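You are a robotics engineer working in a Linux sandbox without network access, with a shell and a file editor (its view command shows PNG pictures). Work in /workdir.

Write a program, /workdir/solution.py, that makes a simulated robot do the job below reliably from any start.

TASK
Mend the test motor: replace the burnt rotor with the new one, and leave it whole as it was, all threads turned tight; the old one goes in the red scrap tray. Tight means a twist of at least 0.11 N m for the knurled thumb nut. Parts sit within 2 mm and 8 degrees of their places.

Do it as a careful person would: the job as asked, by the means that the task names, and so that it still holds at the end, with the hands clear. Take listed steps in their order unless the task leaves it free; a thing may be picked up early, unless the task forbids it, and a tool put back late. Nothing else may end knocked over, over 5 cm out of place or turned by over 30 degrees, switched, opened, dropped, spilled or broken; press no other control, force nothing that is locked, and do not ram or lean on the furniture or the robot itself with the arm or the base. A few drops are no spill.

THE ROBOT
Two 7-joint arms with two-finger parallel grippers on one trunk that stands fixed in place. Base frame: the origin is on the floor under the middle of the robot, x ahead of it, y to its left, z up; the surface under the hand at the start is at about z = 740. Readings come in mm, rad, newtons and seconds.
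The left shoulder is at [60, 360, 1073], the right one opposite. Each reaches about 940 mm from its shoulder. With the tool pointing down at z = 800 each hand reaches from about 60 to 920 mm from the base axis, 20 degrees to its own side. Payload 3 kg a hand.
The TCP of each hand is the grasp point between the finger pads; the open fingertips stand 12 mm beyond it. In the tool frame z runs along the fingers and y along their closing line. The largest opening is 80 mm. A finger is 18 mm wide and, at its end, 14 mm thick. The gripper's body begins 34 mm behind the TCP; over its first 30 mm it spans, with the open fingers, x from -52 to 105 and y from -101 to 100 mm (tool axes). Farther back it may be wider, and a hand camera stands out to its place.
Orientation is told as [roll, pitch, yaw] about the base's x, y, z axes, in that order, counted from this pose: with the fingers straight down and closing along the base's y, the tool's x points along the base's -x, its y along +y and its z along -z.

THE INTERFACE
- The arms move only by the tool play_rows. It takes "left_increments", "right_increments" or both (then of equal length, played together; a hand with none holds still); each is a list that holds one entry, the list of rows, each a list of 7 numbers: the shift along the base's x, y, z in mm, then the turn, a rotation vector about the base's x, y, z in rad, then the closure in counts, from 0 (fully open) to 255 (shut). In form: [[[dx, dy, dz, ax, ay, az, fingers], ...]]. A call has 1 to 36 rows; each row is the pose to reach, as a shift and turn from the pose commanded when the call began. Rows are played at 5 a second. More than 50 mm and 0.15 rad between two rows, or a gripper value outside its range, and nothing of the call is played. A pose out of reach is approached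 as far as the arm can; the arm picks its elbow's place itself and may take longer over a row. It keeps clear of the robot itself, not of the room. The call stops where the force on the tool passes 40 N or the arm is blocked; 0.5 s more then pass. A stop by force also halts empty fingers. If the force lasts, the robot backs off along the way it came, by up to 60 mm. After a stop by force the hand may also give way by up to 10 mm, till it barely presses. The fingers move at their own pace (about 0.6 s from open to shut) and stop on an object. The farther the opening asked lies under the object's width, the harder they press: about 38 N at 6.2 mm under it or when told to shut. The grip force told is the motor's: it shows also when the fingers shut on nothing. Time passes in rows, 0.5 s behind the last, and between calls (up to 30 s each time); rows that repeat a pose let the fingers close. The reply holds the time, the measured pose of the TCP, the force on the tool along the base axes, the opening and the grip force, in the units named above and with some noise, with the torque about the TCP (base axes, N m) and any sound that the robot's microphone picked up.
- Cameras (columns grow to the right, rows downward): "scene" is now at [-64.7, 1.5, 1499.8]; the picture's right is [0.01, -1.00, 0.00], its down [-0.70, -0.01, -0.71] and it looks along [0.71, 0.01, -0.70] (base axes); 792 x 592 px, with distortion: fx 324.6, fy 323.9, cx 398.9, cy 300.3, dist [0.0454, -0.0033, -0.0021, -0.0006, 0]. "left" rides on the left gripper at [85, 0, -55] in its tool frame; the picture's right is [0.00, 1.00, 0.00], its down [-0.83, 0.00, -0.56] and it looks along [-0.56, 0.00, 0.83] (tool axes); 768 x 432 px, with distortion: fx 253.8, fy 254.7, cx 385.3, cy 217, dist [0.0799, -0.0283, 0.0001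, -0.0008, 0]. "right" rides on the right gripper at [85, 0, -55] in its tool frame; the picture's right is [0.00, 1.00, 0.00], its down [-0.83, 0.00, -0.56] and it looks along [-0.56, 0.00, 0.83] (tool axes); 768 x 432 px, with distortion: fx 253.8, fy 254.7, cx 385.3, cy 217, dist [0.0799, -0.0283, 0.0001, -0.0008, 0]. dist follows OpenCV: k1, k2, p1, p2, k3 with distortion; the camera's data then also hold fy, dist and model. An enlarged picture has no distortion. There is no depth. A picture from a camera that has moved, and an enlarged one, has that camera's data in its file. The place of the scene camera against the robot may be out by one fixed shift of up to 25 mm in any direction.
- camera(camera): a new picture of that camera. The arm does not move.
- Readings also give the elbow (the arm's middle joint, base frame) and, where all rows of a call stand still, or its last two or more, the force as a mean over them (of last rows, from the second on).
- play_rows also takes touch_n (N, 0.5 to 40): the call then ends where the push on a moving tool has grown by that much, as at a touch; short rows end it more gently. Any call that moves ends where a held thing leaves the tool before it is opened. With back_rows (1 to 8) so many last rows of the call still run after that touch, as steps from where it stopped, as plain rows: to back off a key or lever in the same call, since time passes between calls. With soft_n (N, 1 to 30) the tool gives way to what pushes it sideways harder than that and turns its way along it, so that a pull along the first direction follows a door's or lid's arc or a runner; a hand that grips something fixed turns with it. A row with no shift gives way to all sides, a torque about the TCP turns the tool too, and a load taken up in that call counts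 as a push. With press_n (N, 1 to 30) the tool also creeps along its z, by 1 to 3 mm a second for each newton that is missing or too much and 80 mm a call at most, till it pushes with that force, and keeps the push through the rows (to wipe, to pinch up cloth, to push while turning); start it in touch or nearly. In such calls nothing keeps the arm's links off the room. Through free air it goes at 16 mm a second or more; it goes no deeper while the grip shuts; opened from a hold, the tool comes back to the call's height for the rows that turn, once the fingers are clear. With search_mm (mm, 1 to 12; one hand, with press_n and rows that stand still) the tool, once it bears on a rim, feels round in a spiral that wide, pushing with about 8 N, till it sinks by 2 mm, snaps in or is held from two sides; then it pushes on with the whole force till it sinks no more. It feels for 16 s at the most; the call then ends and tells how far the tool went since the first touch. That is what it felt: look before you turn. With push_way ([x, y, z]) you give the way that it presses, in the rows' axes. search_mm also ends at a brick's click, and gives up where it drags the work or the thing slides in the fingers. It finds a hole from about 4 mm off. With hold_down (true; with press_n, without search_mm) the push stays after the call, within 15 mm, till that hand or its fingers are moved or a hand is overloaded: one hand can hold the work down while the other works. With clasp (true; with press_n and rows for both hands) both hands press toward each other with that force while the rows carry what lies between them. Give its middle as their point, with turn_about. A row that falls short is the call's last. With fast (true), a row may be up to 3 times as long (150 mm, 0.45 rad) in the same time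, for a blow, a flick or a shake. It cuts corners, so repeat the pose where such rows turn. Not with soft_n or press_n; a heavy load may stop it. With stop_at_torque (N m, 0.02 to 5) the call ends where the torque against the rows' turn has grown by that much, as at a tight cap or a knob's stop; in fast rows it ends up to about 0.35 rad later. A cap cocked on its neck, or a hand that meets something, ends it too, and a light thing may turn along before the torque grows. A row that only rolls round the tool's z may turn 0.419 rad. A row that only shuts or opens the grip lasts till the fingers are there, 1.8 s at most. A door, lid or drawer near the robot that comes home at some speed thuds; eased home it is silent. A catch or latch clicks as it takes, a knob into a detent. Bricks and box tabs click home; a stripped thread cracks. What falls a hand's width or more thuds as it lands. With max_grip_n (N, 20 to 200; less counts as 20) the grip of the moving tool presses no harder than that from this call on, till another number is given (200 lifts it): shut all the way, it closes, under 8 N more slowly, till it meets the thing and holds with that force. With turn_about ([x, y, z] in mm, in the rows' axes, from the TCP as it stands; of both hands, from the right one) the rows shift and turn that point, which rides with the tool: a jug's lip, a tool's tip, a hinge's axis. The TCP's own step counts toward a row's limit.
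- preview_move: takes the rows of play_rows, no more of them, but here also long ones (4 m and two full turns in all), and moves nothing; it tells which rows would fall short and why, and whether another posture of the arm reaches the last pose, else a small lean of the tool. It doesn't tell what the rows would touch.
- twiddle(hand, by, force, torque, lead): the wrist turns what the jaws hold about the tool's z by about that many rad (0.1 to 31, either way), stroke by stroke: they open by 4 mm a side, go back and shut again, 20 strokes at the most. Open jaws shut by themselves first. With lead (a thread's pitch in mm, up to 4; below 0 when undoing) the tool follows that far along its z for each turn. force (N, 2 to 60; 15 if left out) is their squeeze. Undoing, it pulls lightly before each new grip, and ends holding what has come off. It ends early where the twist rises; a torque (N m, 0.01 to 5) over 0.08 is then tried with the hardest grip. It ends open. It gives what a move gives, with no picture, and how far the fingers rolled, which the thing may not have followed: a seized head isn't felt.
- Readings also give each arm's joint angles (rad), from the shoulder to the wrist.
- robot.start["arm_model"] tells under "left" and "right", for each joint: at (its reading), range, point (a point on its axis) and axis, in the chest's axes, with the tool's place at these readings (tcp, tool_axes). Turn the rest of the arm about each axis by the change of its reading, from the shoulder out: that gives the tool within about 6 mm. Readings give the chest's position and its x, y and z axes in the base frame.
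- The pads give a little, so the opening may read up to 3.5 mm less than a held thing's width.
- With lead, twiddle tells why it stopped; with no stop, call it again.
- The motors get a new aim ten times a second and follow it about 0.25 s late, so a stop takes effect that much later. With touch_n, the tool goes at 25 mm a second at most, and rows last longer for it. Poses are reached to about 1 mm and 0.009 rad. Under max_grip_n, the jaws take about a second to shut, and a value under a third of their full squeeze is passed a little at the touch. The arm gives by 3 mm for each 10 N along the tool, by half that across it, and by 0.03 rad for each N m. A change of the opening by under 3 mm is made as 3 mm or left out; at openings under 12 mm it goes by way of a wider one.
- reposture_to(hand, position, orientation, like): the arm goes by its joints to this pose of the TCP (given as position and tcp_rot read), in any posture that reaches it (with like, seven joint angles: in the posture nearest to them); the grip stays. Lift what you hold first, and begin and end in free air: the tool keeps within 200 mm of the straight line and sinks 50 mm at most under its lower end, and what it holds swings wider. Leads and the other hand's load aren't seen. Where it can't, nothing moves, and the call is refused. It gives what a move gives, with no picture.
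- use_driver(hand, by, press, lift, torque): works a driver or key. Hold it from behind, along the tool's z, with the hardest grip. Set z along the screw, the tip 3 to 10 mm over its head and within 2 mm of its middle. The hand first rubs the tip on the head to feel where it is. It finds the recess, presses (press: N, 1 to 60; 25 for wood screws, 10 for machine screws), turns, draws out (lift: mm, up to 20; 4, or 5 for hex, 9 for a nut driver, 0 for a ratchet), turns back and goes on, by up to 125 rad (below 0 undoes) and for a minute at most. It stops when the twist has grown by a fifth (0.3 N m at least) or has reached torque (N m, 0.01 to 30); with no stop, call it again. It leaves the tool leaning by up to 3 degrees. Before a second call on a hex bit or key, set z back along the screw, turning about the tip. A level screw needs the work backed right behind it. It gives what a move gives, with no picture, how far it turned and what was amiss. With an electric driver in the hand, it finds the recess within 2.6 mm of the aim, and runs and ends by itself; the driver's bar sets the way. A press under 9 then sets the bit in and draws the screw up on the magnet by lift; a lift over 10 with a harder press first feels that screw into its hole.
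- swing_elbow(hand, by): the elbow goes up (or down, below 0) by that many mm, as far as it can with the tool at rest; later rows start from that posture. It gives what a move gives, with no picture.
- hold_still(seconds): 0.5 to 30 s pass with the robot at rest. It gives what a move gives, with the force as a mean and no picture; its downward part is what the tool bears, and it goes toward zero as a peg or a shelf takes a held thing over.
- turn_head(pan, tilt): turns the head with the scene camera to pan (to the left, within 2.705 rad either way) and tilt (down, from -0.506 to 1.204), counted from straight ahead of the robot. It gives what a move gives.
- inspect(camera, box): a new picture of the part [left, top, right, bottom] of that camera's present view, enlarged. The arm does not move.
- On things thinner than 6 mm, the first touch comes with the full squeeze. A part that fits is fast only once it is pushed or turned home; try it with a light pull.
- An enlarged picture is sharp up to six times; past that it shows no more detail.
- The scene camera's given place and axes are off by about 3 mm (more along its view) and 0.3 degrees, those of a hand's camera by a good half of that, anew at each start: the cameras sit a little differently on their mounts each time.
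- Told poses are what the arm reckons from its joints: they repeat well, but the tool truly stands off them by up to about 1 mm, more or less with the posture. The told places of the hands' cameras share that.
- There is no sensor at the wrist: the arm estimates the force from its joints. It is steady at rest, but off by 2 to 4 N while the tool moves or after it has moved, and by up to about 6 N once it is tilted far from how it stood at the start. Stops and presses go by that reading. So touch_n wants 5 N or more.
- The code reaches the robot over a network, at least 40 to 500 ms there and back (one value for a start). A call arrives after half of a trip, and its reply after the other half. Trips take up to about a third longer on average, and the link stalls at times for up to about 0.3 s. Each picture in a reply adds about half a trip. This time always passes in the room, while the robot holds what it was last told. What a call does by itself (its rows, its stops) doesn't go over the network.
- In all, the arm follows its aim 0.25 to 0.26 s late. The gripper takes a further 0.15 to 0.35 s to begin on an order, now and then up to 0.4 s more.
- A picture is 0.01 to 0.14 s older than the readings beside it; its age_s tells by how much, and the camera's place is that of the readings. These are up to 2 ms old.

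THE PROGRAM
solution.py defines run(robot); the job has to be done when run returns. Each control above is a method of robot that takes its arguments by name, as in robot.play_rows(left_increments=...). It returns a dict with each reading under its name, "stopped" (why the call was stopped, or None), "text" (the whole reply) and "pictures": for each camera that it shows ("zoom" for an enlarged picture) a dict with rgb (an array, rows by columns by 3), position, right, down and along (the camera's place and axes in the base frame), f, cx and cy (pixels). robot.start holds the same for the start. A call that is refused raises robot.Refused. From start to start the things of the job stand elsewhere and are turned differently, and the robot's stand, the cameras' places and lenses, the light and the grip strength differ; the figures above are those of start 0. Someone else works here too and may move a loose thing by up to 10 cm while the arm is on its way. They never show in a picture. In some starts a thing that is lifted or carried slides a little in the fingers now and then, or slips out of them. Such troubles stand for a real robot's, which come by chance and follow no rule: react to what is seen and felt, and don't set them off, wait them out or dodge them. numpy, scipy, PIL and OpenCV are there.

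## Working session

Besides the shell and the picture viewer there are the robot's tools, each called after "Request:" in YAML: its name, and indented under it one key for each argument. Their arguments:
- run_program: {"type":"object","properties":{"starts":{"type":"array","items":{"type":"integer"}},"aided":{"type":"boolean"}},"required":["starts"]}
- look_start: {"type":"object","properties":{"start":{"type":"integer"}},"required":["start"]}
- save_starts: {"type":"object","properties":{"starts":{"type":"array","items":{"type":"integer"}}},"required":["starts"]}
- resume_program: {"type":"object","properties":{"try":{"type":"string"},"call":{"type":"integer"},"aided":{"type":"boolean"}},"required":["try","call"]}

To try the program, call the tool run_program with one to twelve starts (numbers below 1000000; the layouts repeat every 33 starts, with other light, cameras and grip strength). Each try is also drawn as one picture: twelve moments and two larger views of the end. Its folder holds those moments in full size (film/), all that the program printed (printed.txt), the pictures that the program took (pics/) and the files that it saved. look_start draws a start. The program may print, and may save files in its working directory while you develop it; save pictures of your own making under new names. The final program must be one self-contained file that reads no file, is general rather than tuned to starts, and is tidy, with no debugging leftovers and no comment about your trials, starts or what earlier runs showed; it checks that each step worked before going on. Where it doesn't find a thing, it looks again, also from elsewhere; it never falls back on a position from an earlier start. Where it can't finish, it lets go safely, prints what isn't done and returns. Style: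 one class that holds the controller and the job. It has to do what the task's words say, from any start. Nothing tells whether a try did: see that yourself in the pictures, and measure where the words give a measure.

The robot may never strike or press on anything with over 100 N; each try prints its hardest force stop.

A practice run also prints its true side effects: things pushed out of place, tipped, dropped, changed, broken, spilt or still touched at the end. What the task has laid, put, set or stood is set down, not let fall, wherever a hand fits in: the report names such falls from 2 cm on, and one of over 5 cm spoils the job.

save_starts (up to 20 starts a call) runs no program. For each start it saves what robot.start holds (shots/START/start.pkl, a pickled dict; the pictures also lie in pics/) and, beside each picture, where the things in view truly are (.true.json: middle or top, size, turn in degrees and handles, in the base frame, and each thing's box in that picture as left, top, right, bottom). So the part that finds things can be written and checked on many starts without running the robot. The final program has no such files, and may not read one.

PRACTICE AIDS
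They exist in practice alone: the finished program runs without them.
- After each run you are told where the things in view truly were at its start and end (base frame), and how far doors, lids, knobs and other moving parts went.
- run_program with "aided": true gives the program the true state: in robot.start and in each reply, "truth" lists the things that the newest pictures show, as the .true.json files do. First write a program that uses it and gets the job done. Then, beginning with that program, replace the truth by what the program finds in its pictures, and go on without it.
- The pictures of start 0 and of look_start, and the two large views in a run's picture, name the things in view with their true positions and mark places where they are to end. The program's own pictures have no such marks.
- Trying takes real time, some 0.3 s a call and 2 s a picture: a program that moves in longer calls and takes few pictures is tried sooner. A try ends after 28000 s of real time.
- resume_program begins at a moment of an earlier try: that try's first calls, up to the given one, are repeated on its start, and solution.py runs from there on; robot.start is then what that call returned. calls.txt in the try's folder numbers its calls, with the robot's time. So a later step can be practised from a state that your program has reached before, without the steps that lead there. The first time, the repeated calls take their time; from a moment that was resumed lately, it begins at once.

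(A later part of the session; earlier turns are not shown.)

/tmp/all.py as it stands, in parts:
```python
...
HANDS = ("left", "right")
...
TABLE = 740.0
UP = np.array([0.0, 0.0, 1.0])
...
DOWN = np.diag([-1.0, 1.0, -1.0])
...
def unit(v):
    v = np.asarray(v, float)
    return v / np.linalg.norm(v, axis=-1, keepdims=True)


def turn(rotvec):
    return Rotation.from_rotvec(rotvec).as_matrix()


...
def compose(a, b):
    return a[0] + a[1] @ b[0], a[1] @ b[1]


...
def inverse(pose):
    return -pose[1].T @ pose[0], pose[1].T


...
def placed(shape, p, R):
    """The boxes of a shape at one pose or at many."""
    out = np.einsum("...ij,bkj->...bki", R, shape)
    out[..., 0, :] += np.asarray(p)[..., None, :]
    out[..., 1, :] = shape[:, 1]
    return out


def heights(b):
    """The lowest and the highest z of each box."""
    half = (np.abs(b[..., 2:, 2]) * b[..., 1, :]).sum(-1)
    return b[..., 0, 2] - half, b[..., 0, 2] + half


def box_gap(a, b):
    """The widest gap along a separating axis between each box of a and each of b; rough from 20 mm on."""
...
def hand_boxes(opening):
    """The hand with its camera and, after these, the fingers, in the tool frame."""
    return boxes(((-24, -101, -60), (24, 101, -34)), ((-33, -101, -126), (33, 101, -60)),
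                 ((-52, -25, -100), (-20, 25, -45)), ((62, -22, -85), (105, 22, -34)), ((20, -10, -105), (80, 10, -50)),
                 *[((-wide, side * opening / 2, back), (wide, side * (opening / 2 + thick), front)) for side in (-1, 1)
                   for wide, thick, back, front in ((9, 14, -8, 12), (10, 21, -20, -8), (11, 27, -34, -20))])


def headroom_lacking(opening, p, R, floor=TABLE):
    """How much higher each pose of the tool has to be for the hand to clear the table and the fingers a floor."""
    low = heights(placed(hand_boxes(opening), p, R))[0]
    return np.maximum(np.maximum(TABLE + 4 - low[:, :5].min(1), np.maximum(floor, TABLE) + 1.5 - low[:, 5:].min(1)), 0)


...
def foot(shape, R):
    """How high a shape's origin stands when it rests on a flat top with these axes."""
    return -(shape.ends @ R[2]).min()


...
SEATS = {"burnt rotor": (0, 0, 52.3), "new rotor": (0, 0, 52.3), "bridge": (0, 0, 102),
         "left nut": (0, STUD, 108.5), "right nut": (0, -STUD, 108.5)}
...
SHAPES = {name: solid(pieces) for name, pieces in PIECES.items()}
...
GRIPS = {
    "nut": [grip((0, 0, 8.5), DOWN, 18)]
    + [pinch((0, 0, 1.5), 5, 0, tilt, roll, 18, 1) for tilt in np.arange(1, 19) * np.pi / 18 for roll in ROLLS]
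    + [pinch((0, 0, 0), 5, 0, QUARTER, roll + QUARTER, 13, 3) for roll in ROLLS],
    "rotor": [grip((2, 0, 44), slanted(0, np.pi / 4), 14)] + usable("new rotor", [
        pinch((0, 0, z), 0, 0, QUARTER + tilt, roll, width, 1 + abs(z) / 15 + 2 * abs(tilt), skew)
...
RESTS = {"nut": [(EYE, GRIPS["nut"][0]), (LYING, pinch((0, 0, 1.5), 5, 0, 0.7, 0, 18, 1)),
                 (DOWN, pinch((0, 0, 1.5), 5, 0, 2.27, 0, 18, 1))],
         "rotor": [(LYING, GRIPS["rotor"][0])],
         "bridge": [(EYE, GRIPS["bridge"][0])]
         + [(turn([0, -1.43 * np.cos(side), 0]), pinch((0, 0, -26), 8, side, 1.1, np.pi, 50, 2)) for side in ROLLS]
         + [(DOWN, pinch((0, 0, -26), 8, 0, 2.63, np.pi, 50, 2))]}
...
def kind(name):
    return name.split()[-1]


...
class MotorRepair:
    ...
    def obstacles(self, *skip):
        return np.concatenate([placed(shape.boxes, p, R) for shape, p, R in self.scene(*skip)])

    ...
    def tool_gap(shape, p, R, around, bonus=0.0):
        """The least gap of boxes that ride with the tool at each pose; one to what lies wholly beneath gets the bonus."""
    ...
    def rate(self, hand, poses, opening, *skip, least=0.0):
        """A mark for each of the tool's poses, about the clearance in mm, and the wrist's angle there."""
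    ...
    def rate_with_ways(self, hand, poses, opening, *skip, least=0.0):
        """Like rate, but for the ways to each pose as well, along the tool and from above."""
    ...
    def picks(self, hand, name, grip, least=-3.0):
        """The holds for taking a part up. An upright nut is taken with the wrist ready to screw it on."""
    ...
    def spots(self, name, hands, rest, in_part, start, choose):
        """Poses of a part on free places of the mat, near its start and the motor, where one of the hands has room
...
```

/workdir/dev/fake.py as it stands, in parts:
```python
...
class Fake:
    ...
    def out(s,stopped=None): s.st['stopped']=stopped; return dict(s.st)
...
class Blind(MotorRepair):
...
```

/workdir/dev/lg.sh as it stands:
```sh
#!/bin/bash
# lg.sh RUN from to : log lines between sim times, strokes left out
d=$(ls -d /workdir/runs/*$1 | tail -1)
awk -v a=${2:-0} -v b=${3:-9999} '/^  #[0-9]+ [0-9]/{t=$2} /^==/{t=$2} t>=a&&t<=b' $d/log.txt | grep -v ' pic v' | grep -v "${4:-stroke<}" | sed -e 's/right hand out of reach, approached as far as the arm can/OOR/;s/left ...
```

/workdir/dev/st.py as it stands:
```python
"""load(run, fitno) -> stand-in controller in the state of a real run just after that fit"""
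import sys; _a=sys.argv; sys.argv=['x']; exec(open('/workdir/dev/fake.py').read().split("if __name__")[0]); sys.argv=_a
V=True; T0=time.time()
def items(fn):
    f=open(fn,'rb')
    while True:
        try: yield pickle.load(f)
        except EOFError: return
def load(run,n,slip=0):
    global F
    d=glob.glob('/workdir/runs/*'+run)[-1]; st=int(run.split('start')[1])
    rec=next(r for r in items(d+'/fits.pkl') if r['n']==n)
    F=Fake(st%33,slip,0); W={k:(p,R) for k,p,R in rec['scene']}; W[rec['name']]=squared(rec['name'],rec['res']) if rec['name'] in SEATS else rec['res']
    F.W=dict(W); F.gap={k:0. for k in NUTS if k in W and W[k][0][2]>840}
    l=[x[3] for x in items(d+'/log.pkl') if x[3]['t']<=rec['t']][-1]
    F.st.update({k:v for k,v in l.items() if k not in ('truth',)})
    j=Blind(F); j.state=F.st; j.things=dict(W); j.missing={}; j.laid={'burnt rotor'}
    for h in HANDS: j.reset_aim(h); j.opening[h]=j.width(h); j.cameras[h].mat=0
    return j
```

```bash
cd /workdir/dev; export OMP_NUM_THREADS=1; (timeout 560 python dropmap.py "left nut" 120 > /tmp/dm_nut.txt 2>&1 &) ; timeout 280 python dropmap.py "new rotor" 60 > /tmp/dm_rotor.txt 2>&1;  timeout 280 python dropmap.py "bridge" 40 > /tmp/dm_bridge.txt 2>&1; cat /tmp/dm_nut.txt /tmp/dm_rotor.txt /tmp/dm_bridge.txt | cut -c1-150
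```

```text
3 layout 21 rest 2 [-41.  29.  15.] axis [ 0.  0. -1.] leaflet [-140.    4.] NONE 10
4 layout 4 rest 2 [-90.   1.   7.] axis [ 0.  0. -1.] leaflet [-148.    0.] NONE 10
6 layout 9 rest 2 [ 16. -78.   7.] axis [ 0.  0. -1.] leaflet [-119.   91.] mark -1.2 14
7 layout 19 rest 1 [-140.   19.    9.] axis [-0.3  0.9  0. ] leaflet [-84. -90.] NONE 10
11 layout 20 rest 2 [ 29. -74.   7.] axis [ 0.  0. -1.] leaflet [-122.   88.] mark -2.1 19
12 layout 21 rest 1 [-84. -23.   9.] axis [-1.   0.2  0. ] leaflet [-140.    4.] NONE 10
14 layout 20 rest 2 [-129.  -14.    7.] axis [ 0.  0. -1.] leaflet [-122.   88.] NONE 16
15 layout 27 rest 2 [-36.  11.  15.] axis [ 0.  0. -1.] leaflet [-130.  -61.] NONE 10
16 layout 10 rest 1 [133.  34.   9.] axis [ 0.1 -1.   0. ] leaflet [-149.   11.] NONE 16
17 layout 23 rest 0 [-70.   3.   7.] axis [-0.8 -0.5  0. ] leaflet [-142.  -10.] NONE 10
18 layout 6 rest 1 [ 29. 131.   9.] axis [ 1.  -0.3  0. ] leaflet [-148.    0.] NONE 15
19 layout 7 rest 1 [-21. -74.   9.] axis [-0.3  1.   0. ] leaflet [-107.  -19.] NONE 17
20 layout 31 rest 2 [44.  9. 15.] axis [ 0.  0. -1.] leaflet [-147.    3.] NONE 10
21 layout 25 rest 1 [-24.  56.  17.] axis [ 0.7 -0.7  0. ] leaflet [-111. -126.] NONE 9
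24 layout 3 rest 1 [-55. -18.   9.] axis [ 1. -0.  0.] leaflet [-145.   21.] NONE 10
25 layout 32 rest 1 [-64.  15.   9.] axis [ 1.  -0.1  0. ] leaflet [-114. -122.] NONE 9
29 layout 1 rest 2 [-38. -27.  15.] axis [ 0.  0. -1.] leaflet [-155.    1.] NONE 9
30 layout 32 rest 1 [151. -37.   9.] axis [-0. -1.  0.] leaflet [-114. -122.] NONE 8
31 layout 13 rest 2 [ 17. 131.   7.] axis [ 0.  0. -1.] leaflet [-116.   80.] NONE 10
33 layout 18 rest 2 [-41.   0.  15.] axis [ 0.  0. -1.] leaflet [-126.   85.] NONE 15
34 layout 18 rest 0 [-13. 124.   7.] axis [0.1 1.  0. ] leaflet [-126.   85.] mark -0.1 19
36 layout 9 rest 1 [-152.    7.    9.] axis [-1.   0.3  0. ] leaflet [-119.   91.] NONE 11
37 layout 21 rest 1 [-81.  74.   9.] axis [ 0.7 -0.7  0. ] leaflet [-140.    4.] mark -2.2 13
47 layout 24 rest 2 [84. -4.  7.] axis [ 0.  0. -1.] leaflet [-128.   81.] NONE 21
52 layout 2 rest 1 [-86.  -5.   9.] axis [ 0.1 -1.   0. ] leaflet [-146.  -35.] NONE 11
56 layout 27 rest 1 [-108.  -32.    9.] axis [1.  0.1 0. ] leaflet [-130.  -61.] NONE 10
57 layout 31 rest 0 [-67. -38.   7.] axis [-0.4  0.9  0. ] leaflet [-147.    3.] NONE 12
58 layout 14 rest 0 [37. 25. 15.] axis [1.  0.3 0. ] leaflet [-137.  -12.] NONE 13
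15 layout 7 rest 0 [-167.  -38.   14.] axis [-1.  0.  0.] leaflet [-107.  -19.] NONE 2
18 layout 15 rest 0 [-13. 124.  14.] axis [-1.   0.1  0. ] leaflet [-121.   17.] NONE 2
20 layout 1 rest 0 [ 74. -18.  14.] axis [ 0.6 -0.8  0. ] leaflet [-155.    1.] NONE 4
26 layout 14 rest 0 [146. -15.  14.] axis [-0.9  0.4  0. ] leaflet [-137.  -12.] NONE 8
41 layout 15 rest 0 [124.  16.  14.] axis [-1.  -0.3  0. ] leaflet [-121.   17.] NONE 6
43 layout 29 rest 0 [104.  58.  14.] axis [ 1.  -0.1  0. ] leaflet [-155.    6.] NONE 6
45 layout 26 rest 0 [79. 96. 14.] axis [-1.  -0.1  0. ] leaflet [-141.  -40.] mark -1.0 14
51 layout 16 rest 0 [172.  84.  14.] axis [-0.2  1.   0. ] leaflet [-148.    0.] NONE 7
52 layout 16 rest 0 [142.  69.  14.] axis [0.7 0.7 0. ] leaflet [-148.    0.] NONE 7
59 layout 15 rest 0 [-92.  44.  14.] axis [ 0.8 -0.6  0. ] leaflet [-121.   17.] mark -3.0 2
new rotor none 8 of 60
6 layout 24 rest 1 [-55. -18.  13.] axis [ 1.  -0.   0.1] leaflet [-128.   81.] mark -1.5 8
9 layout 16 rest 2 [151. -37.  13.] axis [0.  1.  0.1] leaflet [-148.    0.] NONE 7
11 layout 19 rest 2 [131.  -1.  13.] axis [0.3 0.9 0.1] leaflet [-84. -90.] NONE 9
15 layout 27 rest 3 [194. -13.   3.] axis [ 0.  0. -1.] leaflet [-130.  -61.] NONE 10
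16 layout 20 rest 3 [-81.  74.   3.] axis [ 0.  0. -1.] leaflet [-122.   88.] mark -0.3 10
27 layout 23 rest 3 [124.  37.   3.] axis [ 0.  0. -1.] leaflet [-142.  -10.] mark -2.7 12
bridge none 3 of 40
```

```bash
cd /workdir/dev; cat > mkbad.py <<'E'
"""random drops round the motor for which no grip has room"""
exec(open('/workdir/dev/st.py').read()); V=False
name=_a[1]; N=int(_a[2]); rng=np.random.default_rng(7); bad=[]; n=0
for i in range(N):
    st=int(rng.integers(33)); F=Fake(st,0,0); j=Blind(F); j.things={k:v for k,v in F.W.items() if k not in SEATS}; j.missing={}
    if 'nut' in name: j.things.update({k:F.W[k] for k in('bridge',)})
    rests=[r for r,_ in RESTS[kind(name)]]; k=rng.integers(len(rests)); r=rests[k]; m=j.things['motor'][0]
    while True:
        R=turn(UP*rng.uniform(0,6.3))@r; q=np.append(m[:2]+rng.normal(0,60,2),740+foot(SHAPES[name],r))
        if 'nut' in name and (abs(q-m)[:2]<(44,57)).all(): q[2]+=8
        if box_gap(placed(SHAPES[name].boxes,q+UP*.3,R),j.obstacles('table')).min()>0 and compose(inverse(j.things['leaflet']),(q,R))[0][0]>0: break
    j.things[name]=(q,R)
    if not any(j.picks(h,name,g,0) for g in GRIPS[kind(name)] for h in HANDS): bad.append((st,name,q,R))
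print(name,'none',len(bad),'of',N); pickle.dump(bad,open('/tmp/bad_%s.pkl'%kind(name),'wb'))
E
export OMP_NUM_THREADS=1; (time python mkbad.py "left nut" 120) > /tmp/o1 2>&1 & (time python mkbad.py "new rotor" 80; python mkbad.py bridge 60) 2>&1 | grep -v '^$\|user\|sys'; wait; cat /tmp/o1; sed -n 1,200p fake.py | cut -c1-220
```

```text
new rotor none 15 of 80
real	0m45.377s
bridge none 17 of 60
left nut none 83 of 120

real	0m8.451s
user	0m8.116s
sys	0m0.190s
"""kinematic stand-in with ideal sight, to catch logic errors before a run.  fake.py [-s slip_prob] starts..."""
import sys,os,glob,pickle,time,numpy as np
sys.path.insert(0,'/workdir/dev'); import viz
src=''.join(open(f).read() for f in sorted(glob.glob('/workdir/dev/src/*.py')))
exec(compile(src,'/tmp/all.py','exec')); open('/tmp/all.py','w').write(src)
np.set_printoptions(precision=1,suppress=True,linewidth=200)
def layout(s):
    T=viz.truth(s)
    for f in ('sl','sr'):
        fn=f'/workdir/runs/014_start{s}/{f}'
        if os.path.exists(fn+'.pkl'): T.update({t['name']:t for t in viz.load(fn)['truth'] if 'centre' in t})
    W={'table':(UP*740,EYE)}
    def pr(n): t=T[n]; return np.array([*t['centre'][:2],740.]),turn(UP*np.radians(t['yaw']-90))
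    p,R=pr('leaflet'); W['leaflet']=(p+R@[96,0,0],R); W['tray']=pr('red scrap tray'); W['base']=W['motor']=pr('motor frame')
    W['holder']=pr('rotor holder') if 'rotor holder' in T else (np.array([950,-400,740.]),EYE)
    for n in SEATS: W[n]=compose(W['motor'],(np.array(SEATS[n],float),EYE))
    t=T['new rotor']; ax=level(np.radians(t['yaw']+90)); ax[2]=np.sin(np.radians(t['tilt']-90)); ax=unit(ax)*(1 if s%33 in (0,9,20,31,32) else -1)*FLIPS
    W['new rotor']=squared('new rotor',(np.array(t['centre'])-ax*6+UP*.3,np.column_stack([UP,np.cross(ax,UP),ax])))
    return W
FLIPS=1
class Fake:
    class Refused(Exception): pass
    def __init__(s,start,slip,seed):
        s.start=viz.start(start); s.st={k:v for k,v in s.start.items() if k not in('pictures','arm_model')}; s.st['text']=''; s.st['stopped']=None
        s.m=MotorRepair(s); s.m.state=s.st; s.W=layout(start); s.hold={}; s.slip=slip; s.rng=np.random.default_rng(seed); s.worst=(99,''); s.pics=0; s.gap={n:0. for n in NUTS}; s.slips=0; s.grip=GRIPS['nut'][0]
    def out(s,stopped=None): s.st['stopped']=stopped; return dict(s.st)
    def setp(s,h,p,R,q):
        s.st[h+'_position']=list(map(float,np.round(p,1))); s.st[h+'_tcp_rot']=list(map(float,np.round(Rotation.from_matrix(R@DOWN).as_euler('xyz'),3))); s.st[h+'_joint angles']=list(map(float,np.round(q,3)))
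        if h in s.hold and s.hold[h][0] not in s.gap: s.W[s.hold[h][0]]=compose((p,R),s.hold[h][1])
    def seat(s,n): return compose(s.W['motor'],(np.array(SEATS[n],float),EYE))
    def jaws(s,h,w):
        tool=s.m.pose(h)
        if h in s.hold:
            n,_,width=s.hold[h]
            if w>width: del s.hold[h]; s.drop(n) if not any(v[0]==n for v in s.hold.values()) else 0
            else: w=width
        elif w<s.st[h+'_gripper_width']:
            pad=placed(boxes(((-9,-s.st[h+'_gripper_width']/2,-8),(9,s.st[h+'_gripper_width']/2,12))),*tool)
            for n in SEATS if w<1 else ():
                p,R=s.W[n]
                if box_gap(placed(SHAPES[n].boxes,p,R),pad).min()<-1:
                    g=s.grip
                    if np.linalg.norm(g.pose[0])+14<np.linalg.norm(tool[0]-p): continue
                    if kind(n)=='rotor': y=tool[1][:,1]; Q=turn(swing(R[:,2],unit(R[:,2]-y*(y@R[:,2])) if g.width<40 else y*np.sign(y@R[:,2]))); R=Q@R; p=tool[0]+Q@(p-tool[0])
                    s.hold[h]=(n,compose(inverse(tool),(p,R)),g.width-1); w=g.width-1
        s.st[h+'_gripper_width']=round(w,1)
    def drop(s,n,wild=False):
        if n in s.gap: return
        p,R=s.W[n]; a=s.seat(n)
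        if np.linalg.norm((p-a[0])[:2])<3 and abs(R[2,2])>.99 and p[2]-a[0][2]<20:
            if n in NUTS: s.gap[n]=THREAD; s.W[n]=raised(a,THREAD)
            else: s.W[n]=(a[0],R)
            return
        rests=[r for r,_ in RESTS[kind(n)]]
        if wild:
            r=rests[s.rng.integers(len(rests))]
            for _ in range(200):
                R=turn(UP*s.rng.uniform(0,6.3))@r; q=np.append(p[:2]+s.rng.normal(0,45,2),740+foot(SHAPES[n],r))
                if 610<q[0]<900 and box_gap(placed(SHAPES[n].boxes,q,R),np.concatenate([placed(SHAPES[k].boxes,*v) for k,v in s.W.items() if k not in(n,'table')])).min()>3: break
            s.W[n]=(q,R); print('   ** slipped',n,q,R[2]); return
        ups=[S@r[2] for r in rests for S in SAME[kind(n)]]; u=max(ups,key=lambda u:u@R[2]); R=turn(swing(R@u,UP))@R
        fl=743 if (abs(compose(inverse(s.W['tray']),(p,R))[0][:2])<(60,75)).all() else 740
        fall=p[2]-fl-foot(SHAPES[n],R)
        if fall>12: print('   !! fall',n,fall)
        s.W[n]=(np.append(p[:2],fl+foot(SHAPES[n],R)),R)
    def play_rows(s,left_increments=None,right_increments=None,**k):
        for h,rows in(('left',left_increments),('right',right_increments)):
            if not rows: continue
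            rows=np.array(rows[0]); assert len(rows)<=36
            p,R=s.m.pose(h); poses=[(p+r[:3],turn(r[3:6])@R) for r in rows]
            if 'press_n' in k and h in s.hold and not rows[-1,3:6].any():
                n=s.hold[h][0]; poses=[raised((p,R),s.seat(n)[0][2]+THREAD*(n in NUTS)-s.W[n][0][2])]
                if n in NUTS: s.gap[n]=THREAD; s.W[n]=raised(s.seat(n),THREAD)
            for a,b in zip([(p,R)]+poses,poses):
                v=rotvec(b[1]@a[1].T); roll=np.linalg.norm(np.cross(v,a[1][:,2]))<5e-3
                assert np.linalg.norm(a[0]-b[0])<=50 and np.linalg.norm(v)<=(0.419 if roll else 0.15),(a,b)
            if np.linalg.norm(rows[0,:6])<1e-9: s.jaws(h,80-rows[0,6]*80/255)
            fine=[x for a,b in zip([(p,R)]+poses,poses) for x in line(a,b,step=8)]
            q=s.m.trace(h,s.m.joints(h),fine)
            if q is None: print('   !! cannot follow',h,poses[-1][0]); return s.out('out of reach')
            w=80-rows[-1,6]*80/255; n=s.hold[h][0] if h in s.hold else None
            P,RR=map(np.array,zip(*fine)); wd=s.st[h+'_gripper_width'] if n else min(w,s.st[h+'_gripper_width'])
            for name,v in s.W.items():
                if name==n or name in SEATS and np.linalg.norm(v[0]-P[-1])<12 or 'rotor' in name and np.linalg.norm(v[0]-P,axis=1).min()<45 and not n: continue
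                ar=placed(SHAPES[name].boxes,*v)
                tips=hand_boxes(wd)
                if n and name not in('motor','base','table','tray','bridge','new rotor','burnt rotor'): tips=np.concatenate([tips,placed(SHAPES[n].boxes,*s.hold[h][1])])
                g=min(s.m.tool_gap(tips,P,RR,ar).min(),s.m.arm_gap(h,q,ar).min())
                if g<s.worst[0] and name!='table' or g<-.5: s.worst=(float(round(g,1)),name,float(s.st['t']))
                if g<-1: print('   !! touch',h,name,round(g,1),poses[-1][0],'holding',n)
            s.st[h+'_wrist_torque']=[0,0,0]
            if n in s.gap and abs(rows[-1,5])>.5 and rows[-1,6]>250:
                s.gap[n]-=-rows[-1,5]*PITCH/6.283; assert -.4<s.gap[n]<THREAD+.01,s.gap
                if s.gap[n]<0: s.gap[n]=0; s.st[h+'_wrist_torque']=[0,0,.2]
                s.W[n]=raised(s.seat(n),s.gap[n])
            s.setp(h,*poses[-1],q[-1]); s.jaws(h,w); s.st['t']=round(s.st['t']+.2*len(rows)+.7,1)
            if n and n not in s.gap and np.linalg.norm(poses[-1][0]-p)>60 and s.rng.random()<s.slip:
                del s.hold[h]; s.st[h+'_gripper_width']=0; s.drop(n,True); s.slips+=1; return s.out('left the tool')
        return s.out()
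    def swing_elbow(s,hand,by):
        p,R=s.m.pose(hand); q,room=s.m.postures(hand,p[None],R[None])
        if room[0]>0: s.setp(hand,p,R,q[0])
        s.st['t']+=1; return s.out()
    def reposture_to(s,hand,position,orientation,like):
        print('   reposture',hand); s.setp(hand,np.array(position),DOWN,np.array(like)); return s.out()
    def twiddle(s,hand,by,**k):
        s.jaws(hand,0); n=s.hold[hand][0]; p,R=s.m.pose(hand)
        if by<0:
            s.st['t']+=(THREAD-s.gap.pop(n))/PITCH*6.28*4; s.hold[hand]=(n,inverse(GRIPS['nut'][0].pose),17); s.setp(hand,p+UP*5,R,s.m.joints(hand)); return s.out('it has come off its thread and is still held')
        s.st['t']+=s.gap[n]/PITCH*6.28*4; s.gap[n]=0; s.W[n]=s.seat(n); s.jaws(hand,27); return s.out('the twist at the wrist rose to the torque asked for')
class Blind(MotorRepair):
    def picture(self,hand,point=None,size=0):
        F.pics+=1; tool=self.pose(hand); c=self.cameras[hand]; v=mounted(c.lens,compose(tool,c.mount)); v.tool=tool; c.mat=0; load=self.held[hand]
        v.own=[None]+([(SHAPES[load.name],*compose(tool,inverse(load.pose)))] if load else []); return v
    def pick(self,hand,name,grip):
        if V: print('  pick',hand,name,'cost',round(grip.cost,1),self.things[name][0],self.things[name][1][:,2],'mark',[round(float(h.mark),1) for h in self.picks(hand,name,grip)[:1]],'t',round(F.st['t']),round(time.time
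        F.grip=grip; r=super().pick(hand,name,grip); F.grip=GRIPS['nut'][0]; return r
    def set_down(self,hand,rests):
        n=self.held[hand].name; super().set_down(hand,rests)
        if V: print('  set',hand,n,self.things[n][0],'t',round(F.st['t']),round(time.time()-T0))
def named(shape): return next((n for n in SHAPES if SHAPES[n] is shape),'motor').replace('whole','motor')
def visible(views,n):
    p=F.W[n][0]+UP*3; sc=[(SHAPES[k],*v) for k,v in F.W.items() if k!=n and n in SEATS and k!='table' and not(k in('motor','base','bridge') and np.linalg.norm((p-F.W['motor'][0])[:2])<40)]
    return any(inside(v,*project(v,p)) and cast(v.place,(p-v.place)[None],sc)[0][0]>.9 for v in views)
def fit(views,scene,shape,pose,spread,reach=4.,axes=EYE):
    if shape.radius<60 and not any(shape is x for x in SHAPES.values()): return pose,0
    n=named(shape); p,R=F.W[n]
    if n in SEATS:
        z=R[:,2]
        R=turn(swing(pose[1][:,2],z))@pose[1] if n!='bridge' else max((R,R@FLIP),key=lambda r:np.trace(r.T@pose[1]))
    if np.linalg.norm(p-pose[0])>10 or np.linalg.norm(rotvec(R@pose[1].T))>.3 or n in SEATS and R[:,2]@F.W[n][1][:,2]<.9: return pose,0
    if n!='motor' and not visible(views,n): print('   !! hidden',n); return pose,0
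    return (p+F.rng.normal(0,.25,3),R),.6
def search(views,scene,shape,*a): n=named(shape); return [F.W[n]] if visible(views,n) else []
if __name__=='__main__':
    a=sys.argv[1:]; slip=0; V='-v' in a; a=[x for x in a if x!='-v']; seed=0
    if '-s' in a: i=a.index('-s'); slip=float(a[i+1]); del a[i:i+2]
    if '-f' in a: a.remove('-f'); FLIPS=-1
    if '-r' in a: i=a.index('-r'); seed=int(a[i+1]); del a[i:i+2]
    for st in map(int,a or range(33)):
        F=Fake(st,slip,st+100*seed); T0=time.time(); print('== start',st); Blind(F).mend()
        ok=all(np.linalg.norm(F.W[n][0]-F.seat(n)[0])<1 for n in SEATS if n!='burnt rotor')
        print('   ',st,'OK' if ok else 'FAILED','sim',round(F.st['t']),'cpu',round(time.time()-T0),'pics',F.pics,'slips',F.slips,'worst',F.worst,flush=True)
```

```bash
cd /workdir/dev; cat ed.py; cat > sw1.py <<'E'
exec(open('/workdir/dev/st.py').read()); V=False
LEAN=[turn([a,b,0]) for a in (0,.15,-.15,.35,-.35) for b in (0,.15,-.15,.3,-.3,.5,-.5,.75,-.75,1.,-1.)]
SWEEPING=np.array([turn(UP*yaw)@lean@DOWN for lean in LEAN for yaw in np.arange(24)*np.pi/12])
def sweeps(self,hand,name,goals):
    part=placed(SHAPES[name].boxes,*self.things[name]); middle=self.things[name][0]
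    low,top=heights(part)[0].min(),heights(part)[1].max()
    along=np.arange(-70,71,7.)
    around=self.obstacles(name,'table')
    for opening,finger in ((0,0),(80,47),(80,-47)):
      for floor in {max(low,TABLE),max(low,TABLE+8)}:
        R=SWEEPING
        p=np.append(middle[:2],TABLE)-R@(0,finger,12)
        rise=headroom_lacking(opening,p,R,floor); p=p+UP*rise[:,None]
        tips=placed(hand_boxes(opening)[[5,8]],p,R)
        tipz=heights(tips)[0][:,int(finger>0)]
        ok=np.flatnonzero(tipz<top-2.5)
        marks=self.rate(hand,(p[ok],R[ok]),opening,name,least=1)[0]
        ok=ok[np.argsort(-marks)][:min((marks>1).sum(),60)]
        for i in ok:
            for way in unit(np.array([R[i][:,0],-R[i][:,0],R[i][:,1],-R[i][:,1]])*(1,1,0)):
                P=p[i]+along[:,None]*way; RR=np.broadcast_to(R[i],(len(P),3,3))
                gaps=self.tool_gap(hand_boxes(opening),P,RR,part)
                first=np.argmax(gaps<1.5)-1
                if first<0 or gaps.min()>-2: continue
                gain=np.linalg.norm(goals-middle,axis=1).min()-np.linalg.norm(goals-(middle+(along-along[first]-5)[:,None,None]*way),axis=-1).min(1)
                if gain[first:].max()<8: continue
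                m=self.rate(hand,(P[first:],RR[first:]),opening,name,least=1)[0]
                free=box_gap(placed(SHAPES[name].boxes,middle+UP+np.maximum(along[first:]-along[first]-5,0)[:,None]*way,RR[first:]*0+self.things[name][1]),around).min((1,2))>-1.5
                m=np.minimum.accumulate(np.where(free,m,-99))
                w=np.where((m>1)&(gain[first:]>8),gain[first:]+3*np.minimum(m,6),-99); k=w.argmax()
                if w[k]>0 and self.rate_with_ways(hand,(P[first:first+1],RR[:1]),opening,least=1)[0][0]>1:
                    yield w[k]-tipz[i]+low,hand,opening,(P[first],R[i]),way*(along[first+k]-along[first]),m[k]
kd=_a[1]; good=0; B=pickle.load(open('/tmp/bad_%s.pkl'%kd,'rb'))[int(_a[2]):int(_a[3])]
for st,name,q,R in B:
    F=Fake(st,0,0); j=Blind(F); j.things={k:v for k,v in F.W.items() if k not in SEATS}; j.missing={}; m=j.things['motor'][0]
    if 'nut' in name: j.things.update({k:F.W[k] for k in('bridge',)})
    j.things[name]=(q,R); out=[]; t=time.time(); rest=RESTS[kd][0][0]
    for k in range(4):
        goals=np.array([p for h in HANDS for p,_ in j.spots(name,[h],rest,(np.zeros(3),rest.T@DOWN),j.things[name][0],np.max)])
        S=[s for h in HANDS for s in sweeps(j,h,name,goals)]
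        if not S: out.append('STUCK'); break
        s=max(S,key=lambda s:s[0]); p=j.things[name][0]+s[4]-5*unit(s[4])
        if (abs(p-m)[:2]>(49,63)).any(): p[2]=740+foot(SHAPES[name],R)
        j.things[name]=(p,R); out.append('%s o%d %s m%.0f'%(s[1][0],s[2],s[4][:2].round(),s[5]))
        if any(j.picks(h,name,g,2) for g in GRIPS[kd] for h in HANDS): out.append('FREE'); good+=1; break
    print(st,(q-m).round(),'leaf',(j.things['leaflet'][0]-m)[:2].round(),*out,round(time.time()-t),flush=True)
print(good,len(B))
E
export OMP_NUM_THREADS=1; timeout 550 python sw1.py nut 0 30 > /tmp/o1 2>&1 & timeout 550 python sw1.py nut 30 60 > /tmp/o2 2>&1; wait; cat /tmp/o1 /tmp/o2
```

```text
def sub(f,a,b,cnt=1):
    s=open(f).read(); assert a in s,(f,a); open(f,'w').write(s.replace(a,b,cnt))
def between(f,a,b,new):
    s=open(f).read(); i=s.index(a); j=s.index(b,i) if b else len(s); open(f,'w').write(s[:i]+new+s[j:])
A,P,S,C,D,E=('/workdir/dev/src/'+n+'.py' for n in ('a_head','b_parts','b_sight','c_motion','d_look','e_handle'))
31 [-59.   4.   9.] leaf [-147.    3.] r o80 [  3. -91.] m1 FREE 2
16 [-37.  29.  15.] leaf [-148.    0.] l o80 [  7. -20.] m2 STUCK 3
23 [-111.  -14.    9.] leaf [-142.  -10.] STUCK 2
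28 [-32.  -3.  17.] leaf [-148. -134.] STUCK 1
14 [ 64. -48.   9.] leaf [-137.  -12.] r o0 [ 32. -93.] m4 FREE 4
16 [-35.  -7.  15.] leaf [-148.    0.] STUCK 1
31 [-74.   5.   7.] leaf [-147.    3.] l o80 [  5. -20.] m3 STUCK 4
1 [120.  46.   7.] leaf [-155.    1.] STUCK 2
3 [ 35. -11.  15.] leaf [-145.   21.] STUCK 1
14 [-35. -12.  17.] leaf [-137.  -12.] STUCK 1
27 [-79. -48.   7.] leaf [-130.  -61.] r o80 [28. -0.] m7 r o80 [ -0. -70.] m7 FREE 5
0 [ 41. -20.  15.] leaf [-150.   -1.] STUCK 2
31 [ 91. -26.   9.] leaf [-147.    3.] STUCK 3
8 [39. -1. 17.] leaf [-154.   -9.] STUCK 1
18 [63. -0.  9.] leaf [-126.   85.] STUCK 2
13 [42. 31. 15.] leaf [-116.   80.] l o80 [ -7. -20.] m5 STUCK 3
10 [75. 87.  7.] leaf [-149.   11.] STUCK 2
5 [-33.  -3.  17.] leaf [-148.    0.] STUCK 1
12 [-77.  75.   9.] leaf [-105. -104.] STUCK 2
5 [-34.   0.  17.] leaf [-148.    0.] r o80 [-0. 21.] m1 STUCK 3
9 [-83. -48.   7.] leaf [-119.   91.] r o80 [28. -0.] m6 r o80 [ -0. -70.] m8 FREE 5
15 [-63.  20.   7.] leaf [-121.   17.] STUCK 1
29 [ 80. -30.   9.] leaf [-155.    6.] r o80 [ -0. -91.] m1 FREE 2
32 [-83.  57.   9.] leaf [-114. -122.] r o80 [-5. 20.] m1 l o80 [ 1. 84.] m1 l o0 [-25.  95.] m1 FREE 6
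3 [33. 47. 15.] leaf [-145.   21.] l o80 [ -1. -28.] m3 STUCK 3
28 [-27.  91.   9.] leaf [-148. -134.] l o80 [91. -3.] m7 FREE 9
27 [-91. -10.   7.] leaf [-130.  -61.] r o80 [ 9. 34.] m1 l o80 [28. -0.] m2 STUCK 4
8 [-59. -39.   9.] leaf [-154.   -9.] l o80 [ -0. -91.] m2 FREE 4
5 [  -1. -132.    9.] leaf [-148.    0.] r o80 [-63.   0.] m4 FREE 17
21 [68.  9.  9.] leaf [-140.    4.] r o80 [ -0. -77.] m1 FREE 2
10 30
29 [103.  88.   7.] leaf [-155.    6.] STUCK 2
23 [-11.  71.   7.] leaf [-142.  -10.] l o80 [28. -1.] m5 l o80 [87. 26.] m2 FREE 5
26 [33. -4. 15.] leaf [-141.  -40.] STUCK 1
11 [96. 30.  9.] leaf [-152.  -33.] r o80 [-30.  55.] m3 FREE 3
3 [-67.  -4.   9.] leaf [-145.   21.] STUCK 2
1 [-96. -14.   7.] leaf [-155.    1.] r o80 [ 21. -89.] m3 FREE 4
11 [121. -15.   7.] leaf [-152.  -33.] r o80 [-20. -74.] m3 FREE 4
4 [ 19. -75.   7.] leaf [-148.    0.] r o80 [-86. -28.] m8 FREE 8
12 [-39.   3.  15.] leaf [-105. -104.] STUCK 1
27 [112.  36.   7.] leaf [-130.  -61.] r o80 [-20.  37.] m1 l o80 [-1. 35.] m3 FREE 6
8 [42. -9. 15.] leaf [-154.   -9.] STUCK 1
14 [-41.  38.  17.] leaf [-137.  -12.] l o80 [ 10. -26.] m4 STUCK 3
12 [ 13. -73.   9.] leaf [-105. -104.] r o80 [ 83. -11.] m9 FREE 6
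23 [ 81. -23.   9.] leaf [-142.  -10.] r o0 [ -0. -98.] m2 FREE 3
17 [-75.  64.   9.] leaf [-130.  -91.] r o80 [21.  1.] m6 l o0 [ -0. -35.] m3 STUCK 5
13 [-32. -50.  17.] leaf [-116.   80.] r o80 [13. -6.] m5 STUCK 4
26 [-77.  -3.   9.] leaf [-141.  -40.] r o80 [ 10. -18.] m5 STUCK 3
16 [36. -3. 15.] leaf [-148.    0.] STUCK 1
2 [-108.   -4.    7.] leaf [-146.  -35.] l o80 [  7. -27.] m2 l o80 [ 59. -59.] m1 FREE 4
28 [-65. -45.   7.] leaf [-148. -134.] r o80 [ -0. -70.] m5 FREE 3
7 [-61. -80.   7.] leaf [-107.  -19.] r o80 [ 79. -46.] m2 FREE 3
26 [ 62. -65.   7.] leaf [-141.  -40.] r o0 [  4. -91.] m7 FREE 3
11 [112.  -8.   9.] leaf [-152.  -33.] r o80 [-20. -74.] m1 FREE 4
28 [-36. -45.  15.] leaf [-148. -134.] STUCK 2
32 [36. -6. 15.] leaf [-114. -122.] STUCK 1
9 [  4. -81.   9.] leaf [-119.   91.] r o80 [91.  2.] m9 FREE 8
2 [-125.    5.    9.] leaf [-146.  -35.] l o80 [ -0. -21.] m4 STUCK 3
16 [-72.  14.   7.] leaf [-148.    0.] l o80 [  7. -27.] m3 STUCK 3
4 [-100.   28.    9.] leaf [-148.    0.] l o80 [ 10. -41.] m2 l o80 [  3. -91.] m3 FREE 6
27 [38. 26. 17.] leaf [-130.  -61.] STUCK 1
15 30
```

```bash
cd /workdir/dev; W=215 ./lg.sh 028_start46 470 530 | grep -v 'spot '; echo; W=215 ./lg.sh 028_start46 750 800 | grep -v 'spot '
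```

```text
 #184 471.1 travel<bring r 17 [718.2,-70.7,886.6] [0.002,0.003,1.597] F [-1.8,0.4,-1.1] w 23.6 50.1 -0.222 -1.279 
 #185 472.2 line_up<install r 1 [718.3,-70.9,886.8] [0.0,0.003,1.597] F [-2.0,0.2,-1.2] w 23.6 50.1 -0.222 -1.279 
 fit171 see_load bridge q 0.75 at [717.3 -70.6 887.6] z [ 0. -0. 1.] moved [-0. -0.3 1.3] [ 0.01 -0. -0. ] ERR [-0.7 0.5 -0.9] tilt 2
 fit172 see_motor motor q 0.73 at [717.7 -69. 739.9] z [ 0. -0. 1.] moved [-0.4 0.9 -0.1] [0. 0. 0.] ERR [-2.3 1. -0.1] tilt 0
 #187 474.2 line_up<install r 3 [717.9,-68.6,860.8] [0.002,0.004,1.606] F [-0.8,2.2,0.3] w 23.6 50.1 -0.209 -1.286 
 fit173 see_load bridge q 0.69 at [717.1 -68.6 861.5] z [0. 0. 1.] moved [ 0. -0.1 0.1] [-0. -0. 0.] ERR [-0.9 0.4 -1. ] tilt 2
 fit174 see_motor motor q 0.76 at [717.8 -68.5 739.9] z [ 0. -0. 1.] moved [ 0.1 0.4 -0.1] [0. 0. 0.] ERR [-2.2 1.5 -0.1] tilt 0
 #189 475.9 line_up<install r 1 [717.8,-68.6,860.8] [0.002,0.004,1.606] F [-0.6,2.2,-0.1] w 23.6 50.0 -0.209 -1.286 
 #190 477.9 feel<install r 6 [717.8,-68.3,853.9] [-0.004,-0.002,1.606] F [-2.0,0.8,0.5] w 23.6 50.1 -0.202 -1.288 ["stopped in row 6 (right hand): the force on the tool changed by as much as was asked; the commanded
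 #191 480.8 press<install r 10 [718.3,-67.9,853.9] [0.0,0.002,1.606] F [-3.0,-0.5,7.3] w 23.6 49.9 -0.201 -1.285 
 #192 497.8 press<install r 3 [718.1,-69.1,849.9] [0.002,-0.004,1.615] F [-2.6,-1.8,7.6] w 23.6 50.1 -0.169 -1.286 ['the right tool went since the first touch: [-0.5,-1.1,-3.9]']
 #193 499.5 jaws<release r 1 [718.0,-69.2,850.0] [0.004,-0.004,1.615] F [-2.0,0.4,1.2] w 35.6 0.0 -0.169 -1.286 
 #194 501.2 release<install r 4 [717.2,-69.1,895.0] [0.003,0.006,1.632] F [-0.6,0.4,0.7] w 35.6 0.0 -0.173 -1.286 
 fit175 see_motor motor q 0.63 at [718.1 -69. 739.8] z [ 0. -0. 1.] moved [ 0.4 -0.4 -0.2] [ 0. 0. -0.] ERR [-1.9 1. -0.2] tilt 0
 fit176 look bridge q 0.49 at [717.1 -69. 844.9] z [ 0. -0. 1.] moved [-1.1 0. 3.1] [0. 0. 0.01] ERR [-1.9 -0.9 -3.6] tilt 15
!! TROUBLE the bridge has not gone home
== 501.2 install bridge cpu 37
 pick right bridge cost 0.0 [0. 0. 0.] [ 0. 0. -1.]
 #196 502.9 travel<pick r 1 [717.0,-69.1,895.0] [0.003,-0.003,1.614] F [-0.3,0.6,-0.1] w 35.6 0.1 -0.171 -1.276 
 fit177 see_motor motor q 0.63 at [718. -69.3 739.7] z [ 0. -0. 1.] moved [-0.2 -0.4 -0.3] [0. 0. 0.] ERR [-2. 0.7 -0.3] tilt 0
 fit178 look bridge q 0.51 at [716.6 -69.4 846.3] z [ 0. -0. 1.] moved [-0.3 -0.1 1.5] [0. 0. 0.01] ERR [-2.4 -1.3 -2.2] tilt 15
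 #198 504.7 pick<pick r 1 [716.6,-68.9,877.2] [-0.002,-0.002,1.615] F [-1.0,-0.1,-1.2] w 35.6 0.1 -0.166 -1.276 
 #199 506.9 feel<pick r 7 [716.6,-68.9,846.8] [-0.004,-0.002,1.615] F [-1.5,1.3,-0.3] w 35.6 0.1 -0.155 -1.276 
 #200 508.4 jaws<shut r 1 [716.7,-68.9,846.9] [-0.004,-0.002,1.617] F [-0.9,1.2,-0.3] w 24.0 50.1 -0.155 -1.278 
 #201 510.2 pick<pick r 5 [716.3,-69.2,890.9] [-0.004,-0.002,1.617] F [-0.7,-0.2,-2.3] w 24.0 49.7 -0.157 -1.267 
 #202 511.2 travel<bring r 1 [717.9,-69.1,886.9] [-0.002,-0.002,1.606] F [-0.7,-0.2,-2.2] w 24.0 49.8 -0.157 -1.26 
 #203 512.4 line_up<install r 1 [717.9,-69.3,886.6] [-0.002,0.007,1.597] F [0.0,-0.4,-1.8] w 24.0 49.5 -0.162 -1.246 
 fit179 see_load bridge q 0.64 at [717.3 -70. 887.2] z [ 0. -0.2 0.98] moved [-0.1 -1. 1.1] [0.21 0. 0.01] ERR [-1.8 1.9 -1.1] tilt 14
 fit180 see_motor motor q 0.74 at [718.2 -69.3 739.9] z [ 0. -0. 1.] moved [ 0.3 0.1 -0.1] [ 0. 0. -0.] ERR [-1.8 0.7 -0.1] tilt 0
 #205 514.6 line_up<install r 3 [718.7,-67.9,860.8] [0.003,0.208,1.588] F [-2.0,0.1,1.4] w 23.8 49.8 -0.239 -1.119 
 fit181 see_load bridge q 0.68 at [717.5 -69.3 861.3] z [0. 0.01 1. ] moved [ 0. -0.4 0.5] [-0. -0. 0.] ERR [-2.6 0.6 -1.2] tilt 8
 fit182 see_motor motor q 0.73 at [718.3 -68.7 739.9] z [ 0. -0. 1.] moved [ 0. 0.5 -0.1] [ 0. 0. -0.] ERR [-1.7 1.3 -0.1] tilt 0
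 #207 516.4 line_up<install r 1 [718.4,-66.9,860.3] [0.007,0.208,1.588] F [-1.9,0.4,0.4] w 23.8 50.5 -0.239 -1.119 
 #208 518.5 feel<install r 6 [718.6,-67.2,852.4] [0.007,0.208,1.588] F [-1.9,0.2,0.7] w 23.8 49.9 -0.234 -1.115 ["stopped in row 6 (right hand): the force on the tool changed by as much as was asked; the commanded p
 #209 521.4 press<install r 10 [718.4,-67.2,846.6] [0.005,0.208,1.587] F [-1.4,0.3,0.6] w 23.8 49.9 -0.232 -1.114 

 twist 0.01 after 5.2 sum 10.4
 #306 760.2 twist<stroke r 17 [717.0,-104.8,861.0] [0.0,0.002,-1.449] F [-1.3,1.4,2.5] w 16.8 49.7 -0.389 1.627 
 twist -0.06 after 5.2 sum 15.6
 #309 770.6 twist<stroke r 17 [717.0,-104.3,859.9] [0.0,0.0,-1.445] F [-1.8,-0.2,0.8] w 0.0 38.6 -0.38 1.63 
 #310 772.1 jaws<release r 1 [717.0,-104.3,860.0] [0.0,0.0,-1.445] F [-1.9,-0.1,0.7] w 27.0 0.1 -0.38 1.628 
 #311 773.8 release<twist r 4 [716.7,-104.5,910.2] [0.0,0.0,-1.445] F [-3.0,0.4,0.6] w 27.0 0.1 -0.401 1.646 
!! TROUBLE the right nut could not be turned
== 773.8 screw_on right nut cpu 40
 #312 775.2 travel<straddle r swing_elbow [716.8,-104.3,910.4] [0.0,0.0,-1.445] F [-1.6,0.5,0.3] w 27.0 0.1 -0.262 1.707 ['OOR: row 1']
 #313 780.4 travel<straddle r 21 [716.5,-104.3,907.2] [-0.005,0.0,1.431] F [-3.1,0.0,-0.6] w 27.0 0.1 0.25 -0.949 
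 #314 784.7 travel<straddle r 17 [716.7,-103.9,906.0] [-0.002,0.004,-2.525] F [-1.7,0.4,-0.5] w 27.0 0.1 0.651 -3.105 
 fit201 see_motor motor q 0.55 at [718.1 -71.1 740.2] z [-0. 0. 1.] moved [ 0.2 -0. 0.2] [-0. -0. 0.01] ERR [-1.9 -1.1 0.2] tilt 0
 fit202 look right nut q 0.03 at [ 717.3 -104.2 854. ] z [ 0. -0. 1.] moved [ 0. 0. -2.] [-0. 0. -0.] ERR [ -2.7 -67.2 6. ] tilt 0
!! TROUBLE the right nut is not where it was
 #316 786.9 travel<lookout r swing_elbow [717.1,-104.4,905.4] [0.0,0.001,-2.527] F [-1.6,1.7,0.4] w 27.0 0.1 0.318 -3.25 ['OOR: row 1']
 #317 790.0 travel<lookout r 11 [654.6,-67.9,939.8] [0.002,0.349,2.616] F [-1.2,1.7,-0.7] w 27.0 0.0 0.009 -1.765 
 #319 794.0 travel<lookout r 12 [716.6,-176.8,940.3] [-0.004,-0.353,1.573] F [-2.8,0.1,0.2] w 27.0 0.1 0.117 -1.611 
```

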